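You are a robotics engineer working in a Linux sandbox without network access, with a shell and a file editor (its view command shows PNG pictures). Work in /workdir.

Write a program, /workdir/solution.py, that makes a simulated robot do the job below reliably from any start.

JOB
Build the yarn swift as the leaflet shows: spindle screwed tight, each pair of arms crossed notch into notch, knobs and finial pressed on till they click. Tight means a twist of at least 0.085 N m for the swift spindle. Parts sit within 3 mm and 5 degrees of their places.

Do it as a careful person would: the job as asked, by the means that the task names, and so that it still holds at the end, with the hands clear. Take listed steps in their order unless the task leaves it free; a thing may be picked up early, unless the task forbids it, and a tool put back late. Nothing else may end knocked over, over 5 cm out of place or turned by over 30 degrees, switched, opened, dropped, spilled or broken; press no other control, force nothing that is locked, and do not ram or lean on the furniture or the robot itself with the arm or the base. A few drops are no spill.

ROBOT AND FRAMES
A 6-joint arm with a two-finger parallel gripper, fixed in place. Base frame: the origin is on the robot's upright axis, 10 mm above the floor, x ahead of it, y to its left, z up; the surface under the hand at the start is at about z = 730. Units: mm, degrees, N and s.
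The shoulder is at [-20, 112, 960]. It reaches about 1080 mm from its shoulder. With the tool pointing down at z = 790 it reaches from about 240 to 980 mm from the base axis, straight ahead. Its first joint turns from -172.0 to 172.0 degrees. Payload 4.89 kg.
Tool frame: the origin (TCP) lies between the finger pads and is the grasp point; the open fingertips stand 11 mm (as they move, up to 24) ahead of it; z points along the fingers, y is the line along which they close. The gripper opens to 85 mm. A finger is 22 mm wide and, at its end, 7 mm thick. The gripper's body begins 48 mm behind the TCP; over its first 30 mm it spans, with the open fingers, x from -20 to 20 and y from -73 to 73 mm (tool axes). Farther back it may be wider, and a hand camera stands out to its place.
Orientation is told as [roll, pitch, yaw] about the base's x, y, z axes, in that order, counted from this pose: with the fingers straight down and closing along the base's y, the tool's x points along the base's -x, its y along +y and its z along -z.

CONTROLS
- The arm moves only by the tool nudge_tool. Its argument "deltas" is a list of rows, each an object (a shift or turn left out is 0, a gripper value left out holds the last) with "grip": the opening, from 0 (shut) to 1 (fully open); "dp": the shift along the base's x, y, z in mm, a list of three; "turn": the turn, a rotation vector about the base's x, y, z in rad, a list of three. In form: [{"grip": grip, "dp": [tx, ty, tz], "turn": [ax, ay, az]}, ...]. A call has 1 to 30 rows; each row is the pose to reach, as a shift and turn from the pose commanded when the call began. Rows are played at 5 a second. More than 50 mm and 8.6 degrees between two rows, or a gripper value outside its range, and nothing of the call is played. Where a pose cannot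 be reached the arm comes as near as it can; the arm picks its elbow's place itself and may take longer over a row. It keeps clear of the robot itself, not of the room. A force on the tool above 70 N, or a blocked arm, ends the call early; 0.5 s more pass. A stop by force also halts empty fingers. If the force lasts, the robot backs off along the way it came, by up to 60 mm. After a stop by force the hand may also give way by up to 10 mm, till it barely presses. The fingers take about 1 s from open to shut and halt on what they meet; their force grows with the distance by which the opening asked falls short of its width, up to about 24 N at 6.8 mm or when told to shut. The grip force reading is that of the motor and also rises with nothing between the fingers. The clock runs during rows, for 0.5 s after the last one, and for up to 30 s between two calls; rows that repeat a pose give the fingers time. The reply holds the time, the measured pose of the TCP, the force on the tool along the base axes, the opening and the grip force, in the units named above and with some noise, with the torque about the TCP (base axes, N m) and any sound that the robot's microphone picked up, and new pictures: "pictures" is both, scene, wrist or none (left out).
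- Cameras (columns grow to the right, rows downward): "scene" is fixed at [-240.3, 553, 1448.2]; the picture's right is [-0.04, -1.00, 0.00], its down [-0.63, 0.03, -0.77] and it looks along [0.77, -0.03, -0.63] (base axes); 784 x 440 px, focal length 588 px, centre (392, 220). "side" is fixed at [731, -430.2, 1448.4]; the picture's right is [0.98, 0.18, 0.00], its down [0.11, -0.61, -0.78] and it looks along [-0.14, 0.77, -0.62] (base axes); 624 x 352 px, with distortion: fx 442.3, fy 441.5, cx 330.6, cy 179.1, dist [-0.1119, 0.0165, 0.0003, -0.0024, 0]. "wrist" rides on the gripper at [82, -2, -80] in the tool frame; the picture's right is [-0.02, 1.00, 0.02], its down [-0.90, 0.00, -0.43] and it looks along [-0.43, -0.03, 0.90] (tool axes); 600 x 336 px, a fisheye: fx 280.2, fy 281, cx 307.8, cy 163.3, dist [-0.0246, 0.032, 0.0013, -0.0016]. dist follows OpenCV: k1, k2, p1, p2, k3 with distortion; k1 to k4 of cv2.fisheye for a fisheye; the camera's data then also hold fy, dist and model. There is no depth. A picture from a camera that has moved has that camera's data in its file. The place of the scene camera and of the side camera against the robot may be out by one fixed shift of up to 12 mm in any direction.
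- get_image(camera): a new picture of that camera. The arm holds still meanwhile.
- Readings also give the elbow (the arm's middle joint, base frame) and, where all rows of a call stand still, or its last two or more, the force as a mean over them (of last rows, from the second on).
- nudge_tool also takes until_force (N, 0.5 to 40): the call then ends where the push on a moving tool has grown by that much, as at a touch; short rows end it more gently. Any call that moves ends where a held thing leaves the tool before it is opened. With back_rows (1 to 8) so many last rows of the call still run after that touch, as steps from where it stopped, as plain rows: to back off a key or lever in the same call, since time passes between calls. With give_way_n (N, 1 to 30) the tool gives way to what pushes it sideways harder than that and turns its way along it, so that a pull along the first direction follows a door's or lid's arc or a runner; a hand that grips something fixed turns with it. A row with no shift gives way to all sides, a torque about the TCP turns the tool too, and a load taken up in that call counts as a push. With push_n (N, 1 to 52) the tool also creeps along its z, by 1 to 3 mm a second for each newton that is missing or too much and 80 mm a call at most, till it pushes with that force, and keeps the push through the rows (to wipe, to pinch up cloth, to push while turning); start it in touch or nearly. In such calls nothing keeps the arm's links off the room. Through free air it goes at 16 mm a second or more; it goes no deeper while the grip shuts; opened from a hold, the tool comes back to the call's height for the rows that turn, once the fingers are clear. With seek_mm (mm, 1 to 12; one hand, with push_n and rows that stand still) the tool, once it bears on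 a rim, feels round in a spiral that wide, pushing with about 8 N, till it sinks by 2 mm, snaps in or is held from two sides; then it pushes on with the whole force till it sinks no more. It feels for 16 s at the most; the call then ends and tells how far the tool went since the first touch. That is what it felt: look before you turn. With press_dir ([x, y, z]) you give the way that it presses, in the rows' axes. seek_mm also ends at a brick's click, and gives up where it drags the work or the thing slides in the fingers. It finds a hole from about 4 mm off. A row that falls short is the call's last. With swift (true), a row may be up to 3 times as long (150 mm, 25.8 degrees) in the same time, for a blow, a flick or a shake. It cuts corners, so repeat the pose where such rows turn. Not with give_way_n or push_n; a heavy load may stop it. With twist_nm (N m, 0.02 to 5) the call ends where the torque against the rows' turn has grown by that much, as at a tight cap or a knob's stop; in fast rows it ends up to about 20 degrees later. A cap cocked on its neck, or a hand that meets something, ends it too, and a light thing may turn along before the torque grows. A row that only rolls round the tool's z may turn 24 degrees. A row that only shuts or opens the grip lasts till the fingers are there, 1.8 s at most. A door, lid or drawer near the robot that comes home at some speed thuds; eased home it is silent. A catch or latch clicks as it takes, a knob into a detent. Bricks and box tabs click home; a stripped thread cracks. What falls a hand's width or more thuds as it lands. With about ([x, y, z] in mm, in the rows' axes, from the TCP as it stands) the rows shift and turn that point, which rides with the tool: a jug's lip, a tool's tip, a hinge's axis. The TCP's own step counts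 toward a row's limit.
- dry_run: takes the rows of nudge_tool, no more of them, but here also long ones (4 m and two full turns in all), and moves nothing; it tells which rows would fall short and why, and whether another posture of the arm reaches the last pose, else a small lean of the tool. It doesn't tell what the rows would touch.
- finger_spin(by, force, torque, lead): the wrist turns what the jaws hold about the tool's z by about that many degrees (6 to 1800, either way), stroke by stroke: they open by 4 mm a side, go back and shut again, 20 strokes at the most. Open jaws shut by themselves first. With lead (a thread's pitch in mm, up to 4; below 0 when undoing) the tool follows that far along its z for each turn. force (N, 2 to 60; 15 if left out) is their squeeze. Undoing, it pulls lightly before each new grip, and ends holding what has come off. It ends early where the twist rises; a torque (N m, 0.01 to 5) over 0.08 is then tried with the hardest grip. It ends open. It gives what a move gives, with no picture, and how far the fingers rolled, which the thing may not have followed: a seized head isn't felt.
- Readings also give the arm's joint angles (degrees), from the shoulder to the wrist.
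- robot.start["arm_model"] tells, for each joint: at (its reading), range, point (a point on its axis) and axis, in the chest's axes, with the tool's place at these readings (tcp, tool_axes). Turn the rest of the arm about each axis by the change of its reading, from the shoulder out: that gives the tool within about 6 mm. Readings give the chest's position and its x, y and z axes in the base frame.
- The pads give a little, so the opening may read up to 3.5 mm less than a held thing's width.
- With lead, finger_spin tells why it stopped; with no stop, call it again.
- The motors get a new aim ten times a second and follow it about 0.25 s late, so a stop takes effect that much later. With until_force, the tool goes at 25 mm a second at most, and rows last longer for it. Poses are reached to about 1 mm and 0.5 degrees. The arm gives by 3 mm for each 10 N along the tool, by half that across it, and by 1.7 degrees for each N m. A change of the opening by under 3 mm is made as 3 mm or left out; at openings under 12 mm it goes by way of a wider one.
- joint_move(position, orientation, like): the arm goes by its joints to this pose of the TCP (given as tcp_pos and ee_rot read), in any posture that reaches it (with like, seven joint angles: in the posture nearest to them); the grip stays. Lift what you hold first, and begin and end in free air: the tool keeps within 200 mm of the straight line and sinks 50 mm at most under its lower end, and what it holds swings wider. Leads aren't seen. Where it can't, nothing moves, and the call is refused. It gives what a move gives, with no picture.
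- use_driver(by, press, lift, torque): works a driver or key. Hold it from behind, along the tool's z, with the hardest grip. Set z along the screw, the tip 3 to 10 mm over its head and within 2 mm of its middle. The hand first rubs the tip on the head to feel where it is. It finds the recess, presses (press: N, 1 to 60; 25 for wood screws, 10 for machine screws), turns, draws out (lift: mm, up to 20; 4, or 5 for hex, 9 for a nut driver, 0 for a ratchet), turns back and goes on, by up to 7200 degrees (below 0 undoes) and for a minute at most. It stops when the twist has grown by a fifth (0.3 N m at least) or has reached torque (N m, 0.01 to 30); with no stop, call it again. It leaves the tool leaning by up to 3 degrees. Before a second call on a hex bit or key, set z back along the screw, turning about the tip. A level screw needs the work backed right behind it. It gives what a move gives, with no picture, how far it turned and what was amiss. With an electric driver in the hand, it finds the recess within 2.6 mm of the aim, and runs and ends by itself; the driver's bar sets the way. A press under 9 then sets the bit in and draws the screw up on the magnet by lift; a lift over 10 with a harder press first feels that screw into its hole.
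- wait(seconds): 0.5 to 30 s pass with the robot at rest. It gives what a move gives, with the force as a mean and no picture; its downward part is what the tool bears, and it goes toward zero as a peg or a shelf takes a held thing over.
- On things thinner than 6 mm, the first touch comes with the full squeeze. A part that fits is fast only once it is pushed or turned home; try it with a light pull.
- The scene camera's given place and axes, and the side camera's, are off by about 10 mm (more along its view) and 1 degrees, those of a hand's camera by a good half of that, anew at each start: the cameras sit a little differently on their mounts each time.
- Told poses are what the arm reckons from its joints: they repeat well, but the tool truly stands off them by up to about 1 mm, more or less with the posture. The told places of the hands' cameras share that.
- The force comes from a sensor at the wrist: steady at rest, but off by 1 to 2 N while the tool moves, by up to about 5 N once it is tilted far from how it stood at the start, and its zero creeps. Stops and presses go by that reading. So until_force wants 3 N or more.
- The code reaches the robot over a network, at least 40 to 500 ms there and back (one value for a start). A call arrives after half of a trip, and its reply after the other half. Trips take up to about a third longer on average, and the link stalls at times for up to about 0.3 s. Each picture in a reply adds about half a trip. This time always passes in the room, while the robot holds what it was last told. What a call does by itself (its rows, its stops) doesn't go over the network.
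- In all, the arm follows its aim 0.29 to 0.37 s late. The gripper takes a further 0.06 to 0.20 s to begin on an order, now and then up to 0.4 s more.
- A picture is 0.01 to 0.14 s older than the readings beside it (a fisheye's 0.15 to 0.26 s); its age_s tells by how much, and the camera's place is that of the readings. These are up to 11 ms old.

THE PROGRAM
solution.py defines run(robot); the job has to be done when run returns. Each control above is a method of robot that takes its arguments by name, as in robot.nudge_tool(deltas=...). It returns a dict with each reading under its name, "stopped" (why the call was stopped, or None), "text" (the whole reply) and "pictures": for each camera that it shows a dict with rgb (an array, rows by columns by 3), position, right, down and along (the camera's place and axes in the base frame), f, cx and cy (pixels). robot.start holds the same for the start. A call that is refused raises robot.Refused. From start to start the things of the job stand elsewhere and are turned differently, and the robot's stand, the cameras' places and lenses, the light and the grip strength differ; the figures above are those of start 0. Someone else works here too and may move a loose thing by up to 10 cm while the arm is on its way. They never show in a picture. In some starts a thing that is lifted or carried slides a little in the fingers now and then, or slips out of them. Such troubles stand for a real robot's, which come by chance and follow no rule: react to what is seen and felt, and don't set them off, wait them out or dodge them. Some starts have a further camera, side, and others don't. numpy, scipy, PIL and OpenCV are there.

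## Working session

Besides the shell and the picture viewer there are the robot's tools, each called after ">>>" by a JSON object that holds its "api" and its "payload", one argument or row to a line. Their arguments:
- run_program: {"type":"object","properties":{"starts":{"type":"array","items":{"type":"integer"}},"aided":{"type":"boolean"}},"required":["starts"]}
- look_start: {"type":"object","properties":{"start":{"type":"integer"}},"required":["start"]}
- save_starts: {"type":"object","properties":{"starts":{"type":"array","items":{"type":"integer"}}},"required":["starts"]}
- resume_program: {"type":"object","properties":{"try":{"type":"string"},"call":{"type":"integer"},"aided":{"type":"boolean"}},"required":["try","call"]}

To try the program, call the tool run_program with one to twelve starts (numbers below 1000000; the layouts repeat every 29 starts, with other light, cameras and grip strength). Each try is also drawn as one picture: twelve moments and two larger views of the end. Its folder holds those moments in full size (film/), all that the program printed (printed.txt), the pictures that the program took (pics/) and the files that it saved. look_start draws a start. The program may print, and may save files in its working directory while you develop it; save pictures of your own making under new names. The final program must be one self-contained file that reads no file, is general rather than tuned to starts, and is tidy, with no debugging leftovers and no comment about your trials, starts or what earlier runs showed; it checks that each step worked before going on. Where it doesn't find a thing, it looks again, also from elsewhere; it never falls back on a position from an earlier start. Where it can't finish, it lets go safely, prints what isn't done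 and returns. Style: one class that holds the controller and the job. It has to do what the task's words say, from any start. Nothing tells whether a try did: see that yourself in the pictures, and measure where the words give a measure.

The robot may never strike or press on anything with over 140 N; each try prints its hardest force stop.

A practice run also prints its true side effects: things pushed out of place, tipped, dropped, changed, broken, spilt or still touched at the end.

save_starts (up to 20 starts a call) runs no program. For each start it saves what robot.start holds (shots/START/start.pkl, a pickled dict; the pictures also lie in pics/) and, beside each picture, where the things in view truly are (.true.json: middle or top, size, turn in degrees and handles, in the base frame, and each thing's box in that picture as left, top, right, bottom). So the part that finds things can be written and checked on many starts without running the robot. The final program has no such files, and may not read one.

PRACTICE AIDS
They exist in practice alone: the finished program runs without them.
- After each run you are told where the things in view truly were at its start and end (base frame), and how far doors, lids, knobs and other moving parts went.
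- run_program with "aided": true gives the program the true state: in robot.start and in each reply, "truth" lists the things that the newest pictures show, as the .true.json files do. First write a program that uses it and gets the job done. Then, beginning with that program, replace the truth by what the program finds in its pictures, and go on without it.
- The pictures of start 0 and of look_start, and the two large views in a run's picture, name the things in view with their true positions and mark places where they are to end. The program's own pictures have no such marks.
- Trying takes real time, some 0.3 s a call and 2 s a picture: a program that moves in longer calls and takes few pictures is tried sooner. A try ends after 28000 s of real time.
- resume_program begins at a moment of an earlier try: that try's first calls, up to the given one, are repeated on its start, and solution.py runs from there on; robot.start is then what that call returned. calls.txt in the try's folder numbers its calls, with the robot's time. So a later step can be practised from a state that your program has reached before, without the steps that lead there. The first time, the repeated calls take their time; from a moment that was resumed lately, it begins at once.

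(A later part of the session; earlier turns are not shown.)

```bash
cd /workdir && cat src/d_motion.py src/e_vision.py src/f_find.py
```

```text
class YarnSwift:
    """Drives the robot, keeps track of the things on the table, and builds the swift."""

    def __init__(self, robot):
        self.robot = robot
        self.names = itertools.count()
        self.things = []
        self.held = None
        self.sounds = []
        self.fast = set()
        self.rack_home = None
        self.view = None
        self.mount = pose(np.zeros(3), np.eye(3))
        self.calibrated = False
        self.scale, self.table, self.top = 1.0, TABLE_HEIGHT, None
        self.cross_yaw = 0.0
        self.setbacks = 0
        scene = robot.start["pictures"]["scene"]
        eye, sight = np.array(scene["position"]), np.array(scene["along"])
        self.facing = bearing(eye + sight * (self.table - eye[2]) / sight[2])
        self.read(robot.start)
        self.aim = self.tool

    # Moving: "aim" is the pose that was commanded, "tool" the one that was measured.

    def read(self, reply):
        axes = Rotation.from_euler("xyz", reply["ee_rot"], degrees=True).as_matrix() @ TOOL_DOWN
        self.tool = pose(reply["tcp_pos"], axes)
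        self.opening = float(reply["width"])
        self.force = np.array(reply.get("mean force", reply["contact_force"]), float)
        self.sounds += re.findall("snap|pop", str(reply.get("heard")))
        return reply["stopped"]

    def play(self, poses, opening=None, touch=None):
        """Runs through poses, one to a row. True if that ended at a touch of the given force."""
        for first in range(0, len(poses), 30):
            part = poses[first:first + 30]
            rows = [{"dp": (to.p - self.aim.p).tolist(), "turn": twist_of(to.R @ self.aim.R.T).tolist()}
                    for to in part]
            if opening is not None:
                rows[0]["grip"] = float(min(opening / FULL_OPENING, 1))
            guard = {"until_force": touch} if touch else {}
            stopped = self.read(self.robot.nudge_tool(deltas=rows, **guard))
            if stopped and touch and "as was asked" in stopped:
                way = unit(part[-1].p - self.aim.p)
                reached = self.tool.p - GIVE * self.force
                last = min([self.aim] + part, key=lambda to: np.linalg.norm(to.p - reached))
                self.aim = shifted(last, way * (way @ (reached - last.p)))
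                return True
            if stopped:
                self.read(self.robot.wait(seconds=0.5))
                self.aim = self.tool
                raise Setback(stopped)
            self.aim = part[-1]
        return False

    def glide(self, to, step=12, touch=None):
        return self.play(straight(self.aim, to, step) + [to], touch=touch)

    def rise(self, height, step=12):
        self.glide(shifted(self.aim, height * UP), step)

    def grip(self, opening):
        self.play([self.aim], opening)

    def settle(self, to):
        """In free air, takes out what the tool stands off the pose that it was sent to."""
        for _ in range(3):
            shift, rotation = self.tool.p - self.aim.p, twist_of(self.tool.R @ self.aim.R.T)
            if np.linalg.norm(shift) < 1.2 and np.linalg.norm(rotation) < 0.016:
                self.aim = pose(self.aim.p + shift / 4, twist(rotation / 4) @ self.aim.R)
                return
            self.read(self.robot.wait(seconds=0.5))
            self.aim = self.tool
            if np.linalg.norm(to.p - self.tool.p) > 15:
                raise Setback("the arm fell short of its aim")
            self.glide(to, 5)

    def travel(self, to, opening=None):
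        """Goes to a pose through free air."""
        stations = self.route(to, max(self.opening, opening or 0))
        poses = []
        for a, b in zip(stations, stations[1:]):
            poses += curve(a, b, 30, 7)
            poses += poses[-1:] * 2
        self.play(poses, opening)
        self.settle(to)
        self.check_hold()

    def in_hand(self, tool=None):
        """The held thing in the base frame; self.held has its pose in the tool's frame."""
        return moved(self.held, compose(tool or self.tool, self.held))

    def tool_for(self, place):
        return compose(place, inverse(self.held))

    def check_hold(self):
        if self.held and self.opening < self.held.width / 2:
            raise Setback(f"the {self.held.kind} has left the fingers")

    # Seeing: outlines of the known shapes are laid over the hand camera's pictures.

    def snap(self):
        self.view = self.view_of(self.robot.get_image(camera="wrist")["pictures"]["wrist"])
        return self.view

    def view_of(self, picture):
        axes = np.c_[picture["right"], picture["down"], picture["along"]]
        view = Record(lens=picture, tool=self.tool, opening=self.opening,
                      held=[self.in_hand()] if self.held else [],
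                      told=pose(picture["position"], Rotation.from_matrix(axes).as_matrix()),
                      image=picture["rgb"].astype(np.float32) @ OPPONENT)
        self.mount_camera(view)
        return view

    def mount_camera(self, view):
        """Gives a view the camera's corrected pose and the mask of pixels free of the hand."""
        camera = compose(view.told, self.mount)
        view.p, view.R = camera.p, camera.R
        rows, cols = view.image.shape[:2]
        free = np.zeros((rows, cols), np.uint8)
        cv2.circle(free, (cols // 2, rows // 2), int(0.46 * cols), 1, -1)
        for corners in hand_corners(view.opening)[:5].reshape(-1, 8, 3):
            pixels = project(view, view.tool.p + corners @ view.tool.R.T)
            cv2.fillConvexPoly(free, cv2.convexHull(np.int32(pixels.round())), 0)
        border = np.ones((7, 7) if self.calibrated else (31, 31), np.uint8)
        view.free = np.float32(cv2.erode(free, border))
        view.free[[0, 1, 2, -3, -2, -1]] = 0

    @staticmethod
    def nearest_views(thing, views, count=4, share=0.3):
        points = world(thing, creases(thing.kind)[0][::5])
        showing = [v for v in views if sample(v.free, project(v, points)).mean() > share]
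        return sorted(showing, key=lambda v: np.linalg.norm(v.p - middle(thing)))[:count]

    @staticmethod
    def outline(thing, view, others):
        """The points of a thing's contour that a view can show, in the thing's frame."""
        eye = local(thing, view.p)
        points, along, outward = contour(thing.kind, eye)
        places = world(thing, points)
        shown = ~screened(thing.kind, points, eye)
        whole = shown.sum()
        shown &= sample(view.free, project(view, places)) > 0.99
        sight = middle(thing) - view.p
        for other in others:
            offset = middle(other) - view.p
            miss = offset - sight * np.clip(offset @ sight / (sight @ sight), 0, 1)
            if shown.any() and np.linalg.norm(miss) < extent(other) + extent(thing):
                shown[shown] = ~screened(other.kind, local(other, places[shown]), local(other, view.p))
        return Record(points=points[shown], along=along[shown], outward=outward[shown],
                      share=shown.sum() / max(whole, 1))

    @staticmethod
    def edges(thing, view, outline, reach):
        """For each outline point, the offset in pixels to the picture's edge and its strength."""
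        places = world(thing, outline.points)
        pixels = project(view, places)
        slopes = np.stack([project(view, places + 0.1 * e) - pixels for e in np.eye(3)], 1) * 10
        tangent = unit(np.einsum("ni,nij->nj", outline.along @ thing.R.T, slopes))
        normal = tangent[:, ::-1] * [1, -1]
        steps = np.arange(-reach - 1.5, reach + 1.6, 0.5)
        across = pixels[:, None] + steps[:, None] * normal[:, None]
        left, right = (sample(view.image, across + way * tangent[:, None]) for way in (-0.75, 0.75))
        line = (left + right) / 2
        light = line[:, 2:-2, 0].mean(1, keepdims=True) + 30
        rise = np.linalg.norm(line[:, 4:] + line[:, 3:-1] - line[:, 1:-3] - line[:, :-4], axis=2) / 2 / light
        skew = np.linalg.norm(left - right, axis=2)[:, 2:-2] / light
        steps = steps[2:-2]
        clean = np.maximum(rise - 0.7 * skew, 0)
        clean[:, 1:-1] *= (rise[:, 1:-1] >= rise[:, 2:]) & (rise[:, 1:-1] > rise[:, :-2])
        clean[:, [0, -1]] = 0
        best = np.clip((np.sqrt(clean) * np.exp(-0.5 * (steps / reach) ** 2)).argmax(1), 1, len(steps) - 2)
        each = np.arange(len(best))
        before, peak, after = (rise[each, best + k] for k in (-1, 0, 1))
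        fine = np.clip((before - after) / np.minimum(before - 2 * peak + after, -1e-9), -1, 1)
        return Record(places=places, offset=steps[best] + fine / 4,
                      strength=np.clip((clean[each, best] - 0.02) / 0.08, 0, 1),
                      slope=np.einsum("nij,nj->ni", slopes, normal))

    def others(self, thing, more=()):
        return [t for t in (*self.things, *more) if t.name != thing.name]

    def outlines(self, thing, views):
        pairs = [(view, self.outline(thing, view, self.others(thing, view.held))) for view in views]
        return [(view, outline) for view, outline in pairs if len(outline.points) >= 6]

    def fit(self, guess, views, reaches, give=FLAT, frame=np.eye(3)):
        """A copy of a thing, moved till its outline lies on the pictures' edges."""
        thing = guess
        stray = np.zeros(6)
        basis = np.kron(np.eye(2), frame)
        stiffness = basis @ np.diag(np.r_[give[:3], np.radians(give[3:])] ** -2.0) @ basis.T
        for count, reach in enumerate(reaches):
            if count % 3 == 0:
                outlines = self.outlines(thing, views)
            normal, pull, pivot = stiffness.copy(), -stiffness @ stray, middle(thing)
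            for view, outline in outlines:
                found = self.edges(thing, view, outline, reach)
                slope = np.c_[found.slope, np.cross(found.places - pivot, found.slope)]
                weight = 0.2 * found.strength / (1 + (found.offset / (0.3 * reach)) ** 2)
                normal += slope.T @ (slope * weight[:, None])
                pull += slope.T @ (weight * found.offset)
            step = np.linalg.solve(normal, pull)
            stray += step
            thing = spun(thing, twist(step[3:]), pivot)
            thing.p += step[:3]
        return self.rate(thing, views)

    def rate(self, thing, views):
        """A copy of a thing with its score, the share of its outline that lies on edges."""
        proof = [np.zeros(4)]
        for view, outline in self.outlines(thing, views):
            found = self.edges(thing, view, outline, 2)
            slack = np.maximum(0.9, 0.6 * np.linalg.norm(found.slope, axis=1))
            proof.append(found.strength * np.exp(-(found.offset / slack) ** 2))
        proof = np.concatenate(proof)
        thing = moved(thing, thing)
        thing.score, thing.shown = proof.mean(), len(proof) - 4
        return thing

    def colour(self, thing, views):
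        """A thing's red, green and blue, taken just within its outline."""
        values = [np.zeros((1, 3))]
        for view, outline in self.outlines(thing, views):
            within = (outline.points - 3.5 * outline.outward)[outline.outward.any(1)]
            if len(within):
                values.append(sample(view.lens["rgb"], project(view, world(thing, within))))
        return np.median(np.concatenate(values), axis=0) + 1.0

    def calibrate(self, things, views, reaches):
        """Fits the camera's mount, the table's height and the parts' scale with the things' poses."""
        size = 8 + 6 * len(things)
        for reach in reaches:
            gives = [np.r_[4, 4, 4, np.radians([0.6] * 3), 0.1, 20]]
            for thing in things:
                give = LOOSE if thing.kind in ("spindle", "finial") else (20, 20, 0.02, 0.01, 0.01, 20)
                gives.append(np.r_[give[:3], np.radians(give[3:])])
            normal, pull = np.diag(np.concatenate(gives) ** -2.0), np.zeros(size)
            pull[:6] = -normal[:6, :6] @ np.r_[self.mount.p, twist_of(self.mount.R)]
            anchors = [np.append(middle(thing)[:2], self.table) for thing in things]
            for k, (thing, anchor) in enumerate(zip(things, anchors)):
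                index = np.r_[0:8, 8 + 6 * k:14 + 6 * k]
                near = [v for v in views if np.linalg.norm(v.p - anchor) < 470]
                for view, outline in self.outlines(thing, near):
                    found = self.edges(thing, view, outline, reach)
                    g, lever = found.slope, found.places - anchor
                    slope = np.c_[-g @ view.R, -np.cross(found.places - view.p, g) @ view.R,
                                  (lever * g).sum(1), g[:, 2], g, np.cross(lever, g)]
                    weight = 0.2 * found.strength / (1 + (found.offset / (0.3 * reach)) ** 2)
                    normal[np.ix_(index, index)] += slope.T @ (slope * weight[:, None])
                    pull[index] += slope.T @ (weight * found.offset)
            step = np.linalg.solve(normal, pull)
            self.mount = compose(self.mount, pose(step[:3], twist(step[3:6])))
            self.scale *= 1 + step[6]
            self.table += step[7]
            for thing, anchor, own in zip(things, anchors, step[8:].reshape(-1, 6)):
                thing.p = anchor + (1 + step[6]) * twist(own[3:]) @ (thing.p - anchor) + own[:3] + step[7] * UP
                thing.R, thing.scale = twist(own[3:]) @ thing.R, self.scale
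            for view in views:
                self.mount_camera(view)

    # Finding: the pictures are drawn as a plan of the table and searched for each shape.

    def resting(self, kind, rest, yaw, place):
        """A thing that rests on the table with its middle over a place."""
        thing = Record(kind=kind, name=next(self.names), step=None, p=np.zeros(3),
                       R=turn(UP, yaw) @ turn(*rest), scale=1.0 if kind == "leaflet" else self.scale)
        thing.p = np.append(place[:2] - middle(thing)[:2], self.table - lowest(thing))
        return thing

    @staticmethod
    def plan_of(views, centre, radius):
        ticks = np.arange(-radius, radius, PLAN_STEP)
        return Record(views=views, xs=centre[0] + ticks, ys=centre[1] + ticks, levels={})

    def level(self, plan, height):
        """The plan at a height over the table: its colours, and its edges as doubled angles."""
        height = 6 * round(height / 6)
        if height not in plan.levels:
            shape = len(plan.xs), len(plan.ys)
            edges, colours = np.zeros(shape, np.complex64), np.zeros(shape + (3,), np.float32)
            total = np.full(shape, 1e-3, np.float32)
            for view in plan.views:
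                rows = np.flatnonzero(np.abs(plan.xs - view.p[0]) < 440)
                cols = np.flatnonzero(np.abs(plan.ys - view.p[1]) < 440)
                if min(len(rows), len(cols)) < 3:
                    continue
                window = slice(rows[0], rows[-1] + 1), slice(cols[0], cols[-1] + 1)
                points = np.stack(np.broadcast_arrays(plan.xs[rows, None], plan.ys[cols], self.table + height), -1)
                pixels = project(view, points)
                seamless = cv2.morphologyEx(view.lens["rgb"], cv2.MORPH_CLOSE, np.ones((3, 3), np.uint8))
                seen = sample(cv2.GaussianBlur(np.float32(seamless), (0, 0), 0.6) @ OPPONENT, pixels)
                rise = cv2.Sobel(seen, -1, 0, 1) + 1j * cv2.Sobel(seen, -1, 1, 0)
                doubled = (rise * rise).sum(2) / (4 * (seen[..., 0] + 30)) ** 2
                steep = (view.p[2] - self.table - height) / np.linalg.norm(points - view.p, axis=-1)
                weight = (sample(view.free, pixels) > 0.99) * np.float32(np.maximum(steep, 0)) ** 10
                edges[window] += weight * doubled / (np.abs(doubled) + 0.08 ** 2)
                colours[window] += weight[..., None] * seen
                total[window] += weight
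            plan.levels[height] = Record(edges=edges / total, colours=colours / total[..., None])
        return plan.levels[height]

    def unclaimed(self, plan):
        """The cells of a plan that lie on the table and that no known thing covers."""
        free = np.zeros((len(plan.xs), len(plan.ys)), np.uint8)

        def fill(points, value):
            cells = (points[:, 1::-1] - [plan.ys[0], plan.xs[0]]) / PLAN_STEP
            cv2.fillConvexPoly(free, cv2.convexHull(np.int32(cells.round())), value)

        fill(self.top, 1)
        for thing in self.things:
            points = world(thing, skin(thing.kind))
            if thing.kind == "leaflet":
                fill(np.r_[points, points + 500 * thing.R[:, 1]], 0)
            elif lowest(thing) < self.table + 25:
                fill(points, 0)
        return cv2.erode(free, np.ones((3, 3), np.uint8))

    @staticmethod
    def matches(plan, field, points, values, yaws, order, count):
        """The best (match, yaw, place) of a pattern of points in a plan's field.

        The pattern's values turn along with it, by the given multiple of its yaw.
        """
        shape = [fft.next_fast_len(n + int(np.abs(points).max() / PLAN_STEP)) for n in field.shape]
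        spectrum = fft.fft2(np.complex64(field), shape)
        best, best_yaw = np.full(field.shape, -np.inf), np.zeros(field.shape)
        for yaw in yaws:
            cells = np.round(-points @ turn(UP, yaw)[:2, :2].T / PLAN_STEP).astype(int)
            pattern = np.zeros(shape, np.complex64)
            np.add.at(pattern, tuple(cells.T), np.conj(values * np.exp(1j * order * np.radians(yaw))))
            match = fft.ifft2(spectrum * fft.fft2(pattern)).real[:field.shape[0], :field.shape[1]]
            best_yaw[match > best] = yaw
            best = np.maximum(best, match)
        peaks = np.argwhere(best == ndimage.maximum_filter(best, 9))
        peaks = peaks[np.argsort(-best[tuple(peaks.T)])[:count]]
        return [(best[i, j] / len(points), best_yaw[i, j], np.array([plan.xs[i], plan.ys[j]])) for i, j in peaks]

    def guesses(self, plan, kind, rest, count):
        """Likely poses of a thing that rests in the given way."""
        model = self.resting(kind, rest, 0, np.zeros(2))
        eye = local(model, np.array([0.1, 0.1, 2500]))
        points, along, _ = contour(kind, eye)
        shown = ~screened(kind, points, eye)
        points, along = world(model, points[shown]), along[shown] @ model.R.T
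        height = np.median(points[:, 2])
        level = np.abs(points[:, 2] - height) < 12
        points, along = points[level], along[level]
        field = self.level(plan, height - self.table).edges * self.unclaimed(plan)
        span = 180 if kind in ("arm", "rack", "sleeve") else 360
        yaws = [0] if kind in PROFILES and upright(model) else np.arange(0, span, min(20, 380 / extent(model)))
        field = ndimage.gaussian_filter(field, 1.0 if extent(model) > 60 else 0.4)
        values = (along[:, 1] - 1j * along[:, 0]) ** 2
        found = self.matches(plan, field, points[:, :2], values, yaws, 2, count)
        return [self.resting(kind, rest, yaw, place) for match, yaw, place in found if match > 0.08]

    def find_top(self, plan):
        """The corners of the table top, which is the widest field of one hue."""
        colours = self.level(plan, 0).colours
        hues = colours[..., 1:] / (colours[..., :1] + 1)
        quarter = len(hues) // 4
        usual = np.median(hues[quarter:-quarter, quarter:-quarter], axis=(0, 1))
        alike = np.linalg.norm(hues - usual, axis=-1) < 0.3 * np.linalg.norm(usual)
        fields, _ = ndimage.label(ndimage.binary_opening(alike, iterations=8))
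        cells = np.argwhere(fields == 1 + np.bincount(fields.ravel())[1:].argmax())
        return cv2.convexHull(np.int32(cells))[:, 0] * PLAN_STEP + [plan.xs[0], plan.ys[0]]

    def find_leaflet(self, plan, facing):
        """The leaflet stands where a long straight edge parts the table from a paler field."""
        colours = self.level(plan, 0).colours
        warmth = colours[..., 2] / (colours[..., 0] + 1)
        seen = colours[..., 0] > 5
        pale = np.clip(np.median(warmth[seen]) - warmth, 0, 0.4) * seen
        along = np.arange(-LEAFLET.half - 60, LEAFLET.half + 60, 4)
        points = np.array([(x, y) for x in (-20, -8, 8, 20) for y in along])
        within = (points[:, 0] > 0) & (np.abs(points[:, 1]) < LEAFLET.half)
        found = []
        yaws = facing + np.arange(-50, 50, 1.5)
        for _, yaw, place in self.matches(plan, pale, points, within - within.mean(), yaws, 0, 3):
            place = place + turn(UP, yaw)[:2, 0] * LEAFLET.side * np.cos(np.radians(LEAFLET.lean))
            guess = self.resting("leaflet", (X, LEAFLET.lean), yaw - 90, place)
            views = self.nearest_views(guess, plan.views, 5, 0.15)
            guess = self.fit(guess, views, (8, 6, 4))
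            slid = [self.rate(shifted(guess, way * guess.R[:, 0]), views)
                    for way in range(-360, 360, 3)]
            found.append(self.fit(max(slid, key=merit), views, (4, 3, 2)))
        return max(found, key=merit)

    def find_foot(self, plan):
        """Finds the foot, which tells the parts' scale and the table's height."""
        found = []
        for self.scale in (0.92, 0.97, 1.02, 1.07):
            found += [self.fit(guess, self.nearest_views(guess, plan.views), (8, 6, 4, 3, 2), (20, 20, 20, 0.1, 0.1, 1))
                      for guess in self.guesses(plan, "foot", (X, 0), 2)]
        foot = max(found, key=merit)
        self.scale, self.table = foot.scale, foot.p[2]
        return foot

    def examine(self, guess, views):
        """The best fit of a loose thing, tried also the other way round."""
        centre = middle(guess)
        starts = [guess]
        if guess.kind == "arm":
            starts.append(spun(guess, turn(guess.R[:, 0], 180), centre))
        elif guess.kind in ("stave", "knob", "finial") and not upright(guess):
            yaws = (180,) if guess.kind == "stave" else (-30, 30, 180)
            starts += [spun(guess, turn(UP, yaw), centre) for yaw in yaws]
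        elif guess.kind == "spindle" and not upright(guess):
            side = unit(np.cross(UP, guess.R[:, 2]))
            starts += [shifted(guess, way * side) for way in (-7, -4, -2, 2, 4, 7)]
        best = max((self.fit(start, views, (6, 5, 4, 3, 2, 2)) for start in starts), key=merit)
        if best.score > 0.2 and extent(best) > 50 and best.kind not in ("foot", "rack"):
            propped = self.fit(best, views, (5, 4, 3, 2, 2, 2), LOOSE)
            if propped.score > best.score + 0.06 and lowest(propped) > self.table - 2:
                return propped
        return best

    def plausible(self, thing, views):
        """Whether a fit has its part's tint and takes no other thing's room."""
        first, second, factor = TINTS.get(thing.kind, (0, 0, 0))
        colour = self.colour(thing, views)
        points = world(thing, skin(thing.kind))
        return thing.shown > 30 and colour[first] > factor * colour[second] and not any(
            inside(other.kind, local(other, points), -0.5).mean() > 0.3 for other in self.others(thing))

    def all_of(self, kind):
        return [thing for thing in self.things if thing.kind == kind]

    def built(self, kind=None):
        return [thing for thing in self.things if thing.step and kind in (None, thing.kind)]

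    def loose(self, kind):
        return [thing for thing in self.all_of(kind) if not thing.step]

    def missing(self, kind):
        return COUNTS[kind] - len(self.all_of(kind)) - bool(self.held and self.held.kind == kind)

    def note(self, thing):
        self.things = self.others(thing) + [thing]

    def search(self, plan, kinds=tuple(RESTS)):
        """Adds the missing things that a plan shows, and returns the doubtful finds."""
        doubtful = []
        for kind in filter(self.missing, kinds):
            guesses = self.racked(kind) if kind in RACKED else []
            for rest in RESTS[kind]:
                guesses += self.guesses(plan, kind, rest, self.missing(kind) + min(10, 2 * len(plan.views)))
            found = [self.examine(guess, self.nearest_views(guess, plan.views)) for guess in guesses]
            for thing in sorted(found, key=merit, reverse=True):
                if self.missing(kind) and thing.score > 0.22 \
                        and self.plausible(thing, self.nearest_views(thing, plan.views)):
                    (self.things if certain(thing) else doubtful).append(thing)
        return sorted(doubtful, key=merit, reverse=True)

    def racked(self, kind):
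        """Parts as they would stand in or on the rack."""
        spots, height = RACKED[kind]
        return [shifted(self.resting(kind, (X, 0), 0, world(rack, spot * X)), height * self.scale * UP)
                for rack in self.all_of("rack") for spot in spots]
```

```bash
cd /workdir && cat src/g_plan.py src/h_track.py
```

```text
    # Planning: poses and paths are checked against points on the things' surfaces.

    def headroom(self, tool, opening, load=None):
        """How far the hand, and what it carries, stay over the table."""
        low = tool.p[2] + (hand_corners(opening) @ tool.R[2]).min()
        if load:
            low = min(low, lowest(moved(load, compose(tool, load))))
        return low - self.table

    def clearance(self, tool, opening, cloud, load=None):
        """How far the robot, and what it carries, stay off a cloud of points."""
        arm = posture(tool)
        if arm.slack < -0.05 or self.off_table(arm.limbs[0][0]):
            return -np.inf
        gap = hand_gap(tool, opening, cloud)
        for a, b, radius in arm.limbs:
            bottom = min(a[2], b[2]) - radius
            gap = min(gap, bottom - self.table)
            offsets = cloud.compress(cloud[2] > bottom - gap, 1) - a[:, None]
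            if offsets.size:
                offsets -= np.outer(b - a, np.clip((b - a) @ offsets / ((b - a) @ (b - a)), 0, 1))
                gap = min(gap, np.sqrt((offsets ** 2).sum(0).min()) - radius)
        return min(gap, gap_to(moved(load, compose(tool, load)), cloud)) if load else gap

    def off_table(self, point):
        """Whether a point is near the table's far edges, where walls may stand."""
        if self.top is None or apart(point, LINKS.base) < 520:
            return False
        return self.inset(point) < 90 and self.inset((point + LINKS.base) / 2) > 0

    def inset(self, point):
        return cv2.pointPolygonTest(np.float32(self.top), (float(point[0]), float(point[1])), True)

    def tightness(self, poses, opening, cloud):
        """A cost for how closely the hand passes things; infinite if it would touch them."""
        gap = np.inf
        for tool in poses:
            gap = min(gap, self.clearance(tool, opening, cloud))
            if gap < 0.7:
                return np.inf
        return max(0, 9 - gap) ** 2 / 40

    def route(self, to, opening, care=1.0):
        """Stations from here to a pose: up, over the low things and round the tall ones, and down."""
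        cloud = cloud_of(self.things)
        ends = [Record(tool=tool, at=station(tool), free={},
                       gap=np.clip(self.clearance(tool, opening, cloud, self.held) - 1, -3, 5 * care ** 2))
                for tool in (self.aim, to)]

        def margin(tool):
            ways = [apart(tool.p, end.tool.p) + 60 * np.linalg.norm(tool.R - end.tool.R) for end in ends]
            return min(care * TRAVEL_MARGIN, *(end.gap + care * way / 8 for end, way in zip(ends, ways)))

        def clear(a, b):
            return all(self.clearance(tool, opening, cloud, self.held) > margin(tool)
                       and self.headroom(tool, opening, self.held) > margin(tool)
                       for tool in curve(a, b, 14, 6))

        def judge(vias):
            for end, via in zip(ends, vias):
                if tuple(via) not in end.free:
                    end.free[tuple(via)] = clear(end.at, via)
                if not end.free[tuple(via)]:
                    return NOTHING
            return (0, [ends[0].at, *vias, ends[1].at]) if clear(*vias) else NOTHING

        def length(*stations):
            return sum(span(a, b)[0] for a, b in zip(stations, stations[1:]))

        if apart(self.aim.p, to.p) < 30 and clear(ends[0].at, ends[1].at):
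            return [ends[0].at, ends[1].at]
        for end in ends:
            least = max(0, CRUISE - self.headroom(end.tool, opening, self.held))
            end.vias = [end.at + [aside, -inward, least + up, aside, 0, 0]
                        for up in (0, 50, 110, 180, 260) for inward, aside in
                        ((0, 0), (50, 0), (120, 0), (220, 0), (340, 0), (60, 9), (60, -9))]
        options = [(length(ends[0].at, *vias, ends[1].at) + length(*vias) / 100, vias)
                   for vias in itertools.product(ends[0].vias, ends[1].vias)]
        stations = cheapest(options, judge)[1]
        if stations is None and care < 1:
            raise Setback("the hand has no free path")
        return stations or self.route(to, opening, 0.4)

    def pick_plan(self, thing, grasp, rise, cloud):
        """The cost of taking a thing with a grasp, and the poses and the opening for it."""
        def judge(option):
            twin, tool, opening, way = option
            lifted = shifted(tool, rise * UP)
            hover = shifted(lifted, way * 50)
            if min(self.headroom(tool, width) for width in (opening, grasp.width)) < 1.0:
                return NOTHING
            poses = [tool] + straight(tool, lifted, 14) + straight(lifted, hover, 14)
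            cost = self.tightness(poses, opening, cloud)
            load = moved(twin, inverse(grasp))
            if cost == np.inf or min(self.clearance(q, grasp.width, cloud, load) for q in poses[-4:]) < 0:
                return NOTHING
            return cost, Record(thing=twin, grasp=grasp, lifted=lifted, hover=hover, opening=opening)

        options = []
        for twin in twins(thing):
            tool = compose(twin, grasp)
            cost = strain(tool)
            ways = [(0, UP), (0.1, -tool.R[:, 2]), (0.5, unit(UP - 2 * unit(tool.R[:, 2] * [1, 1, 0])))]
            options += [(cost + more + further, (twin, tool, grasp.width + 2 * gap, way))
                        for more, gap in ((0, 9), (0.4, 4.5), (1.2, 2))
                        for further, way in (ways if lean(tool) > 20 else ways[:1])]
        return cheapest(options, judge)

    def place_plan(self, places, rise, cloud, grasp):
        """The cost of lowering a thing by a height on to one of its places, and that place."""
        def judge(place):
            tool = compose(place, grasp)
            if self.headroom(tool, grasp.width) < 0.5:
                return NOTHING
            poses = [tool] + straight(tool, shifted(tool, rise * UP), 16)[::-1]
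            return self.tightness(poses, grasp.width + RELEASE, cloud), place

        for place in places:
            beneath = (cloud[2] < lowest(place) + 1) & (apart(cloud.T, place.p) < extent(place) + 35)
            cloud = cloud.compress(~beneath, 1)
        options = [(max(strain(shifted(compose(twin, grasp), height * UP)) for height in (0, rise)), twin)
                   for place in places for twin in twins(place)]
        return cheapest(options, judge)

    def transfer_plan(self, thing, places=(), rise=0, more=()):
        """The cost and the plan of the best way to take a thing, and to set it on one of its places."""
        cloud, lift = cloud_of(self.others(thing, more)), self.lift_for(thing)

        def judge(grasp):
            if hand_gap(compose(thing, grasp), grasp.width + 16, cloud_of([thing])) < 5:
                return NOTHING
            cost, plan = self.pick_plan(thing, grasp, lift, cloud)
            if plan and places:
                further, plan.place = self.place_plan(places, rise, cloud, grasp)
                cost += further
            return cost, plan

        return cheapest(grasps(thing), judge)

    def free_spots(self, thing):
        """Places on the table with room for a thing and for the hand, the handiest first."""
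        cloud, foot = cloud_of(self.others(thing)), self.all_of("foot")
        rated = []
        for aside, radius in itertools.product(range(-40, 41, 4), range(510, 780, 35)):
            spot = polar(self.facing + aside, radius, self.table)
            room = min(apart(cloud.T, spot).min(), self.inset(spot) - 60,
                       *(apart(f.p, spot) - ARM.half * self.scale - 20 for f in foot))
            if room > 40:
                cramped = max(0, extent(thing) + 70 - room)
                rated.append((8 * cramped + apart(spot, middle(thing)) + abs(radius - 620), spot))
        return [spot for _, spot in sorted(rated, key=lambda pair: pair[0])]

    def vantage(self, thing, distance, taken):
        """A tool pose that shows a thing well, from another side than the views taken."""
        point, cloud = middle(thing), cloud_of(self.things)
        camera = compose(inverse(self.view.tool), self.view)
        opening = self.opening if self.held else FULL_OPENING

        def judge(tool):
            if min(self.clearance(tool, opening, cloud, self.held),
                   self.headroom(tool, opening, self.held) - 30) < 25:
                return NOTHING
            hiding = self.others(thing, [self.in_hand(tool)] if self.held else [])
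            return 3 * (1 - self.outline(thing, moved(self.view, compose(tool, camera)), hiding).share), tool

        options = []
        for farther, slant, yaw in itertools.product((0, 60, 130), (14, 30, 48), range(-180, 180, 30)):
            axes = tool_axes(bearing(point) + yaw, 14 - slant)
            sight = axes @ turn(Y, -14) @ UP
            tool = pose(point - (distance + farther) * sight - axes @ camera.p, axes)
            alike = sum(max(0, 1 - angle(sight, point - view.p) / 45) for view in taken)
            way = np.linalg.norm(tool.p - self.aim.p) / 1500 + np.linalg.norm(tool.R - self.aim.R) / 12
            options.append((strain(tool) + farther / 150 + abs(slant - 34) / 60 + 2 * alike + way, tool))
        return cheapest(options, judge)[1]

    def look(self, thing, count=2, distance=200):
        """Views of a thing from several sides."""
        views = []
        for _ in range(count):
            tool = self.vantage(thing, distance, views)
            if tool is None:
                raise Setback(f"the {thing.kind} can't be looked at")
            self.travel(tool, None if self.held else FULL_OPENING)
            views.append(self.snap())
        return views

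    # Keeping track of where everything is.

    def survey(self, aside=0, slant=0):
        """Views of the whole table from above."""
        views, cloud = [], cloud_of(self.things)
        way = 1 if bearing(self.tool.p) < self.facing else -1
        for radius, count, pitch in ((470, 5, 12), (630, 7, 12), (790, 7, 0)):
            for toward in self.facing + aside + way * np.linspace(-40, 40, count):
                poses = [pose(polar(toward, radius + 3 * slant, self.table + height),
                              tool_axes(toward, pitch - slant)) for height in (290, 330)]
                poses = [tool for tool in poses if self.clearance(tool, FULL_OPENING, cloud) > 25]
                if poses:
                    self.travel(poses[0], None if self.held else FULL_OPENING)
                    views.append(self.snap())
            way = -way
        return views

    def table_plan(self, views):
        return self.plan_of(views, polar(self.facing, 680, 0), 700)

    def explore(self):
        """Finds the things on the table, and calibrates the hand camera on them."""
        self.things, self.top = [], None
        views = self.survey(3 * self.setbacks)
        plan = self.table_plan(views)
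        self.top = self.find_top(plan)
        self.things = [self.find_foot(plan)]
        self.calibrate(self.things, views, (5, 4, 3, 2, 2))
        self.search(self.table_plan(views), ("rack", "arm"))
        self.calibrated = True
        self.calibrate(self.things, views, (4, 3, 2, 2))
        if len(self.things) < 3:
            raise Setback("the parts were not found")
        plan = self.table_plan(views)
        self.note(self.find_leaflet(plan, self.facing))
        self.search(plan)
        close = self.look(self.foot(), 5, 190)
        foot = self.fit(self.foot(), close, (16, 12, 8, 6, 4, 3, 2), (5, 5, 5, 0.1, 0.1, 1))
        self.log("close foot", foot.score, foot.p - self.foot().p)
        if refuted(foot) or apart(foot.p, self.foot().p) > 10:
            raise Setback("the foot is no longer where it was seen")
        self.foot().p[2] = self.table
        firm = [thing for thing in self.things if thing.kind in ("foot", "arm", "ring", "collar", "knob")]
        self.calibrate(firm, views + close, (10, 7, 5, 4, 3, 2, 2, 2))
        self.things = firm
        plan = self.table_plan(views + close)
        self.note(self.find_leaflet(plan, self.facing))
        self.look_closer(self.search(plan))

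    def the(self, kind):
        if self.missing(kind):
            self.hunt(kind)
        return self.all_of(kind)[0]

    def foot(self):
        return self.the("foot")

    def look_closer(self, doubtful):
        for kind in RESTS:
            for guess in [thing for thing in doubtful if thing.kind == kind][:2]:
                if self.missing(kind) and self.vantage(guess, 200, []):
                    self.search(self.plan_of(self.look(guess), middle(guess), 200))

    def hunt(self, kind):
        """Looks for a missing thing all over the table."""
        for aside, slant in ((0, 0), (6, 22), (-6, 12)):
            self.look_closer(self.search(self.table_plan(self.survey(aside, slant))))
            if not self.missing(kind):
                return
        if not self.loose(kind):
            raise Setback(f"no {kind} is to be seen")

    def update(self, views, subject):
        """Fits the loose things that new views show anew, and looks for those that have gone."""
        gone = []
        for thing in [t for t in self.things if not t.step and t.kind != "leaflet"]:
            near = [view for view in self.nearest_views(thing, views, 5, 0.5)
                    if np.linalg.norm(view.p - thing.p) < 480]
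            if thing.name == subject.name:
                fitted = self.examine(thing, views)
            else:
                fitted = self.fit(thing, near, (5, 4, 3, 2))
                if not refuted(fitted) and fitted.score < self.rate(thing, near).score + 0.3:
                    continue
            if certain(fitted):
                self.note(fitted)
            elif refuted(fitted) or thing.name == subject.name:
                self.things = self.others(thing)
                gone.append(thing)
        self.search(self.plan_of(views, middle(subject), 300))
        for thing in gone:
            if self.missing(thing.kind):
                self.look_closer(self.search(self.plan_of(self.look(thing, 3, 310), middle(thing), 350)))
        if self.built() and apart(self.foot().p, self.axis()) > 6:
            self.shift_swift((self.foot().p - self.axis()) * [1, 1, 0])

    def axis(self):
        """The point on the table over which the swift stands."""
        for spindle in self.built("spindle"):
            return spindle.p - spindle.step.seat * self.scale * UP
        return self.foot().p

    def shift_swift(self, step):
        for thing in self.built():
            self.note(shifted(thing, step))

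    def spin_swift(self, degrees):
        self.cross_yaw += degrees
        for thing in self.built():
            self.note(spun(thing, turn(UP, degrees), self.axis()))

    def review(self, subject, distance=200):
        """Looks at a thing, or at a place on the swift, and brings what is known up to date."""
        views = self.look(subject, 2, distance)
        self.update(views, subject)
        if subject.step:
            self.gauge(views)
        return views

    def gauge(self, views):
        """Measures where the swift stands, how its cross is turned and how its staves lean."""
        for spindle in self.built("spindle"):
            fitted = self.fit(spindle, views, (6, 4, 3, 2), (1, 1, 0.5, 0.01, 0.01, 1))
            if certain(fitted):
                self.shift_swift((fitted.p - spindle.p) * (1 if apart(fitted.p, spindle.p) > 2 else 0.5))
        arms = [self.rate(arm, views) for arm in self.built("arm")]
        if not arms:
            return
        arm, fits = max(arms, key=lambda thing: thing.shown), []
        for yaw in sorted(np.arange(-45, 45, 2.5), key=abs):
            fits.append(self.fit(spun(arm, turn(UP, yaw), self.axis()), views, (6, 4, 3, 2), SEATED))
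            if fits[-1].score > 0.55:
                break
        best = max(fits, key=merit)
        self.spin_swift(wrap(heading(best.R[:, 0]) - heading(arm.R[:, 0])) * certain(best))
        for thing in self.built("arm") + self.built("stave") + self.built("knob"):
            near = [view for view in views if np.linalg.norm(view.p - middle(thing)) < 330]
            fitted = self.fit(thing, near, (5, 4, 3, 2), SEATED)
            if certain(fitted):
                self.note(fitted)
```

```bash
cd /workdir && cat src/i_job.py
```

```text
    # Where the parts belong.

    def nominal(self, step, cross_yaw):
        """A step's part at its place on an ideal swift."""
        axes = turn(UP, cross_yaw + 90 * step.quarter)
        out = ARM.reach * (step.kind in ("stave", "knob"))
        place = Record(kind=step.kind, name=next(self.names), step=step, scale=self.scale, R=axes,
                       p=self.axis() + self.scale * (step.seat * UP + out * axes[:, 0]))
        notch_down = step.kind == "arm" and step.quarter
        return spun(place, turn(axes[:, 0], 180), middle(place)) if notch_down else place

    def seat(self, step):
        """A step's part at its place on the swift as it stands."""
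        place = self.nominal(step, self.cross_yaw)
        if step.kind == "stave":
            marks = [hole for arm in self.built("arm") for hole in holes(arm)]
        else:
            marks = [world(stave, bounds("stave")[1] * UP) for stave in self.built("stave")]

        def nearest(point):
            return min(marks, key=lambda mark: apart(mark, point))

        if step.kind in ("stave", "knob"):
            return shifted(place, (nearest(place.p) - place.p) * [1, 1, 0])
        if step.kind == "arm" and marks:
            a, b = map(nearest, holes(place))
            place = spun(place, turn(UP, heading(a - b) - heading(place.R[:, 0])), place.p)
            return shifted(place, np.clip((a + b) / 2 - place.p, -0.5, 0.5) * [1, 1, 0])
        return place

    def clearing(self, step):
        """The height over its seat at which a step's part is clear of the swift."""
        return (step.entry - step.seat) * self.scale + 20

    def choose_cross_yaw(self):
        """Turns the cross so that the hand gets at its ends, and at the parts that lie near it."""
        foot = self.foot()
        queue = sorted(self.others(foot), key=lambda thing: apart(middle(thing), foot.p))
        around = cloud_of([thing for thing in queue if thing.kind != "spindle"])

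        def judge(yaw):
            seats = [self.nominal(step, yaw) for step in STEPS]
            cost = 0
            for count, seat in enumerate(seats):
                if seat.kind == "arm":
                    cost += max(0, 30 - gap_to(seat, around)) ** 2 / 40
                if seat.kind in ("stave", "knob"):
                    cloud = cloud_of(self.all_of("leaflet") + self.all_of("stave") + seats[:count])
                    judge_grasp = partial(self.place_plan, [seat], self.clearing(seat.step), cloud)
                    cost += min(12, cheapest(grasps(seat), judge_grasp)[0])
                earlier = sum(other.kind == seat.kind for other in seats[:count])
                for thing in [t for t in queue if t.kind == seat.kind][earlier:earlier + 1]:
                    if count > 2 and apart(middle(thing), foot.p) < 260:
                        cost += min(12, self.transfer_plan(thing, more=seats[:count])[0])
            return cost, yaw

        return cheapest([(0, bearing(foot.p) + yaw) for yaw in range(-45, 45, 9)], judge)[1]

    # Handling parts.

    def lift_for(self, thing):
        """How far a thing has to go straight up to come free."""
        for step in STEPS:
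            if step.kind == thing.kind and self.built("spindle") and apart(middle(thing), self.foot().p) < 10:
                return max(10, self.table + step.entry * self.scale - lowest(thing) - 30)
        return 25 if thing.kind == "stave" else 10

    def choose(self, place):
        """A loose part for a place, freshly measured."""
        def cost(thing):
            wrong_way = thing.kind == "arm" and thing.R[2] @ place.R[2] < 0.7
            return 50 * wrong_way + min(20, self.transfer_plan(thing)[0]) + apart(middle(thing), place.p) / 150

        for _ in range(4):
            if self.missing(place.kind) and min(map(cost, self.loose(place.kind)), default=50) >= 20:
                self.hunt(place.kind)
            chosen = min(self.loose(place.kind), key=cost)
            self.review(chosen, 210)
            for thing in self.loose(place.kind):
                if thing.name == chosen.name and thing.R[2] @ chosen.R[2] > 0.7:
                    return thing
        raise Setback(f"the {place.kind} is not where it was seen")

    def fetch(self, place, rise):
        """Takes a part in a grasp that fits its place; sets it down anew where that helps."""
        for _ in range(4):
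            thing = self.choose(place)
            direct = self.transfer_plan(thing, [place], rise)
            if thing.kind == "spindle" and not upright(thing):
                direct = NOTHING
            staged = self.staging_plan(thing) if direct[0] > 5 else NOTHING
            if direct[0] < staged[0] + 2.5:
                return self.pick(direct[1])
            self.stage(thing, staged[1])
        raise Setback(f"no grasp suits the {place.kind}")

    def stage(self, thing, plan):
        if plan is None:
            raise Setback(f"the hand can't get at the {thing.kind}")
        self.pick(plan)
        self.set_down([plan.place])

    def staging_plan(self, thing):
        """A plan to move a thing to a free spot, upright if that can be done."""
        for places in self.stagings(thing):
            found = self.transfer_plan(thing, places, 30)
            if found[1]:
                return found
        return NOTHING

    def stagings(self, thing):
        """Lists of free places for a thing, the more useful way of resting first."""
        if thing.kind == "arm":
            ways = [((X, 90 * round(heading(thing.R[2, :0:-1]) / 90)), range(0, 180, 30))]
        else:
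            ways = [((X, 0), [0])] * (thing.kind != "stave")
            ways += [(rest, (110, -110)) for rest in RESTS[thing.kind] if rest[0] is Y]
        spots = self.free_spots(thing)[:9:4]
        for rest, yaws in ways:
            yield [moved(thing, self.resting(thing.kind, rest, bearing(spot) + yaw, spot))
                   for spot in spots for yaw in yaws]

    def close_on(self, plan):
        """Shuts the fingers on a thing, and returns it as it was last seen."""
        self.travel(plan.hover, plan.opening)
        thing = self.fit(plan.thing, [self.snap()], (6, 4, 3, 2), (1, 1, 0.2, 0.1, 0.1, 1))
        if refuted(thing):
            raise Setback(f"the {thing.kind} is no longer where it was seen")
        thing = thing if certain(thing) else plan.thing
        tool = compose(thing, plan.grasp)
        lifted = shifted(tool, (plan.lifted.p - tool.p) * UP)
        touched = self.play(straight(self.aim, lifted, 5) + straight(lifted, tool, 3) + [tool], touch=6)
        if touched and self.tool.p[2] > tool.p[2] + 2.5:
            raise Setback(f"the fingers met something over the {thing.kind}")
        if touched:
            self.rise(1.5)
        self.grip(0)
        if abs(self.opening - plan.grasp.width) > 3:
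            raise Setback(f"the fingers closed to {self.opening} mm on the {thing.kind}")
        return thing

    def pick(self, plan):
        thing = self.close_on(plan)
        self.held = centred(moved(thing, compose(inverse(self.tool), thing)))
        self.held.width, self.held.source = plan.grasp.width, thing
        self.things = self.others(thing)
        lifted = shifted(self.aim, (plan.lifted.p - self.aim.p) * UP)
        self.play(straight(self.aim, lifted, 5) + straight(lifted, plan.hover, 15))
        self.check_hold()

    def carry(self, places, rise):
        """Brings the held thing to a height over one of its places, and returns that place."""
        for _ in range(3):
            grasp = moved(self.held, inverse(self.held))
            place = self.place_plan(places, rise, cloud_of(self.things), grasp)[1]
            if place is None:
                raise Setback(f"the {self.held.kind} can't be set down as it is held")
            self.travel(self.tool_for(shifted(place, rise * UP)))
            if not self.has_slid():
                break
        return place

    def has_slid(self):
        """Looks at the held thing, and corrects its pose if it has moved in the fingers."""
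        views, thing = [self.snap()], self.in_hand()
        across, pads = self.tool.R[:, 1], self.tool.p + 12 * self.tool.R[:, 2]
        frame = np.c_[unit(cross(across, UP)), across, cross(unit(cross(across, UP)), across)]
        stayed = self.fit(thing, views, (2, 2), (0.2, 0.2, 0.2, 0.2, 0.2, 0.2), frame)
        starts = [shifted(spun(thing, turn(across, degrees), pads), -down * UP)
                  for degrees in range(-20, 21, 4) for down in range(0, 16, 3)]
        best = max((self.fit(start, views, (6, 4, 3, 2), (0.7, 0.3, 2, 0.3, 2, 0.3), frame) for start in starts),
                   key=lambda fitted: fitted.score * min(fitted.shown, stayed.shown))
        self.log("inhand", thing.kind, stayed.score, stayed.shown, best.score, best.shown, (middle(best) - middle(thing)) @ frame, np.degrees(twist_of(best.R @ thing.R.T) @ across))
        if best.score < max(stayed.score + 0.15, 0.5):
            return False
        self.held = centred(moved(self.held, compose(inverse(self.tool), best)))
        return True

    def lower(self, place, within=3.0):
        """Lowers the held thing on to a place, feeling about where it catches. True if it got there."""
        height = self.in_hand().p[2] - place.p[2] - 8
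        touch = 4 if self.held.kind in ("arm", "stave", "knob") else 7
        for count in range(10):
            radius = min(1.2 * np.sqrt(count), 0.9 + count / 4)
            tried = shifted(place, turn(UP, 137.5 * count) @ X * radius)
            self.glide(self.tool_for(shifted(tried, height * UP)), 5)
            self.glide(self.tool_for(shifted(tried, -UP)), 3 if height > 30 else 1.5, touch)
            self.check_hold()
            height = self.in_hand().p[2] - place.p[2]
            self.log("lower", count, self.in_hand().p - place.p, self.force)
            if height < within:
                return True
            height += 3
        return False

    def let_go(self, place, rise):
        """Opens the fingers and lifts them off a thing that is now at a place."""
        thing, height = moved(place, self.in_hand()), self.in_hand().p[2] - place.p[2]
        self.grip(self.held.width + RELEASE)
        self.held = None
        self.note(place if abs(height) < 3 else thing)
        self.rise(max(rise - height, 10), 15)

    def set_down(self, places):
        place = self.carry(places, 30 + 10 * (self.held.kind == "stave"))
        self.lower(place)
        self.let_go(place, 30)

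    def put_aside(self):
        """Sets the held thing down on a free spot of the table."""
        grasp = moved(self.held, inverse(self.held))
        for places in self.stagings(self.in_hand()):
            if self.place_plan(places, 40, cloud_of(self.things), grasp)[1]:
                return self.set_down(places)
        self.set_down([self.held.source])

    def screw(self, seat):
        """Turns the spindle, which stands on the stud between the fingers, till it is tight."""
        bottom = self.tool_for(seat).p[2]
        self.held = None
        self.note(seat)
        for _ in range(7):
            stopped = self.read(self.robot.finger_spin(by=1800, force=20, torque=THREAD.torque, lead=THREAD.lead))
            self.aim = self.tool
            self.log("spin", self.tool.p[2] - bottom, stopped)
            if "rose to the torque" in str(stopped):
                self.fast.add(seat.name)
            if seat.name in self.fast or self.tool.p[2] < bottom - 8:
                break
        self.grip(45)
        self.rise(60)

    def hover_over(self, thing, height, opening):
        """Goes over a part of the swift, and returns the pose with the fingertips at a height on it."""
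        tool = fingertips_at(thing.p + height * self.scale * UP)[1]
        if tool is None:
            raise Setback(f"the hand can't get at the {thing.kind}")
        self.travel(shifted(tool, 35 * UP), opening)
        self.gauge([self.snap()])
        seen = self.part_of(thing.step)
        if apart(seen.p, thing.p) > 20 or all(refuted(self.rate(arm, [self.view])) for arm in self.built("arm")):
            raise Setback("the swift is no longer where it was seen")
        tool = shifted(tool, (seen.p - thing.p) * [1, 1, 0])
        self.glide(shifted(tool, (bounds(thing.kind)[1, 2] - height + 8) * UP), 5)
        return tool

    def press(self, thing):
        """Presses on a part with the shut fingertips, in small steps, till it clicks."""
        tool = self.hover_over(thing, bounds(thing.kind)[1, 2], 0.0)
        rest, self.sounds = self.force[2], []
        self.glide(shifted(tool, -PRESS.sink * UP), 1.5, touch=4)
        while not self.sounds and self.force[2] < rest + PRESS.force and self.tool.p[2] > tool.p[2] - PRESS.sink:
            self.rise(-1.6)
            self.log("press", tool.p[2] - self.tool.p[2], self.force[2] - rest, self.sounds)
        firm = self.force[2] >= rest + PRESS.force
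        self.play(straight(self.aim, tool, 2) + straight(tool, shifted(tool, 25 * UP), 8))
        if "pop" in self.sounds:
            self.fast -= {knob.name for knob in self.built("knob") if apart(knob.p, thing.p) > 200}
        if self.sounds != ["snap"] and not (firm and self.setbacks):
            raise Setback(f"the {thing.kind} did not click home")
        self.fast.add(thing.name)

    def part_of(self, step):
        return next((thing for thing in self.things if thing.step is step), None)

    def confirm(self, step):
        """Checks by eye that a step's part sits at its place; if not, it counts as loose again."""
        views = self.review(self.seat(step), 190)
        thing = self.part_of(step)
        seat = moved(thing, self.seat(step))
        starts = [thing] + [shifted(seat, height * UP) for height in (0, 4.5, 9, 14, 18)]
        best = max((self.fit(start, views, (5, 4, 3, 2), (1.5, 1.5, 3, 2, 2, 2)) for start in starts), key=merit)
        off, tilt = np.linalg.norm(best.p - seat.p), angle(best.R[:, 2], seat.R[:, 2])
        self.log("confirm", best.score, best.shown, best.p - seat.p, tilt)
        if not refuted(best) and off < 3 + 1.5 * (step.kind in ("knob", "finial")) and tilt < 5:
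            return
        self.things = self.others(thing)
        if certain(best):
            best.step = None
            self.note(best)
        raise Setback(f"the {step.kind} is not at its place")

    def build(self, step):
        """Does one step of the leaflet."""
        if not self.part_of(step):
            if step.kind == "spindle":
                self.review(self.foot(), 170)
            elif self.setbacks or step.kind in ("stave", "knob"):
                self.review(self.seat(step), 190)
            if not self.held:
                self.fetch(self.seat(step), self.clearing(step))
            self.mount_part(step)
        self.confirm(step)
        if step.kind == "finial":
            self.press(self.part_of(step))

    def mount_part(self, step):
        rise = self.clearing(step)
        seat = self.carry([self.seat(step)], rise)
        if refuted(self.fit(self.foot(), [self.view], (3, 2), SEATED)):
            raise Setback("the foot is no longer where it was seen")
        if step.kind == "spindle":
            if not self.lower(shifted(seat, THREAD.length * self.scale * UP), 2):
                raise Setback("the spindle did not go on to the stud")
            return self.screw(seat)
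        if not self.lower(seat) and self.in_hand().p[2] - seat.p[2] > rise - 27:
            raise Setback(f"the {step.kind} did not go on")
        self.let_go(seat, rise)
```

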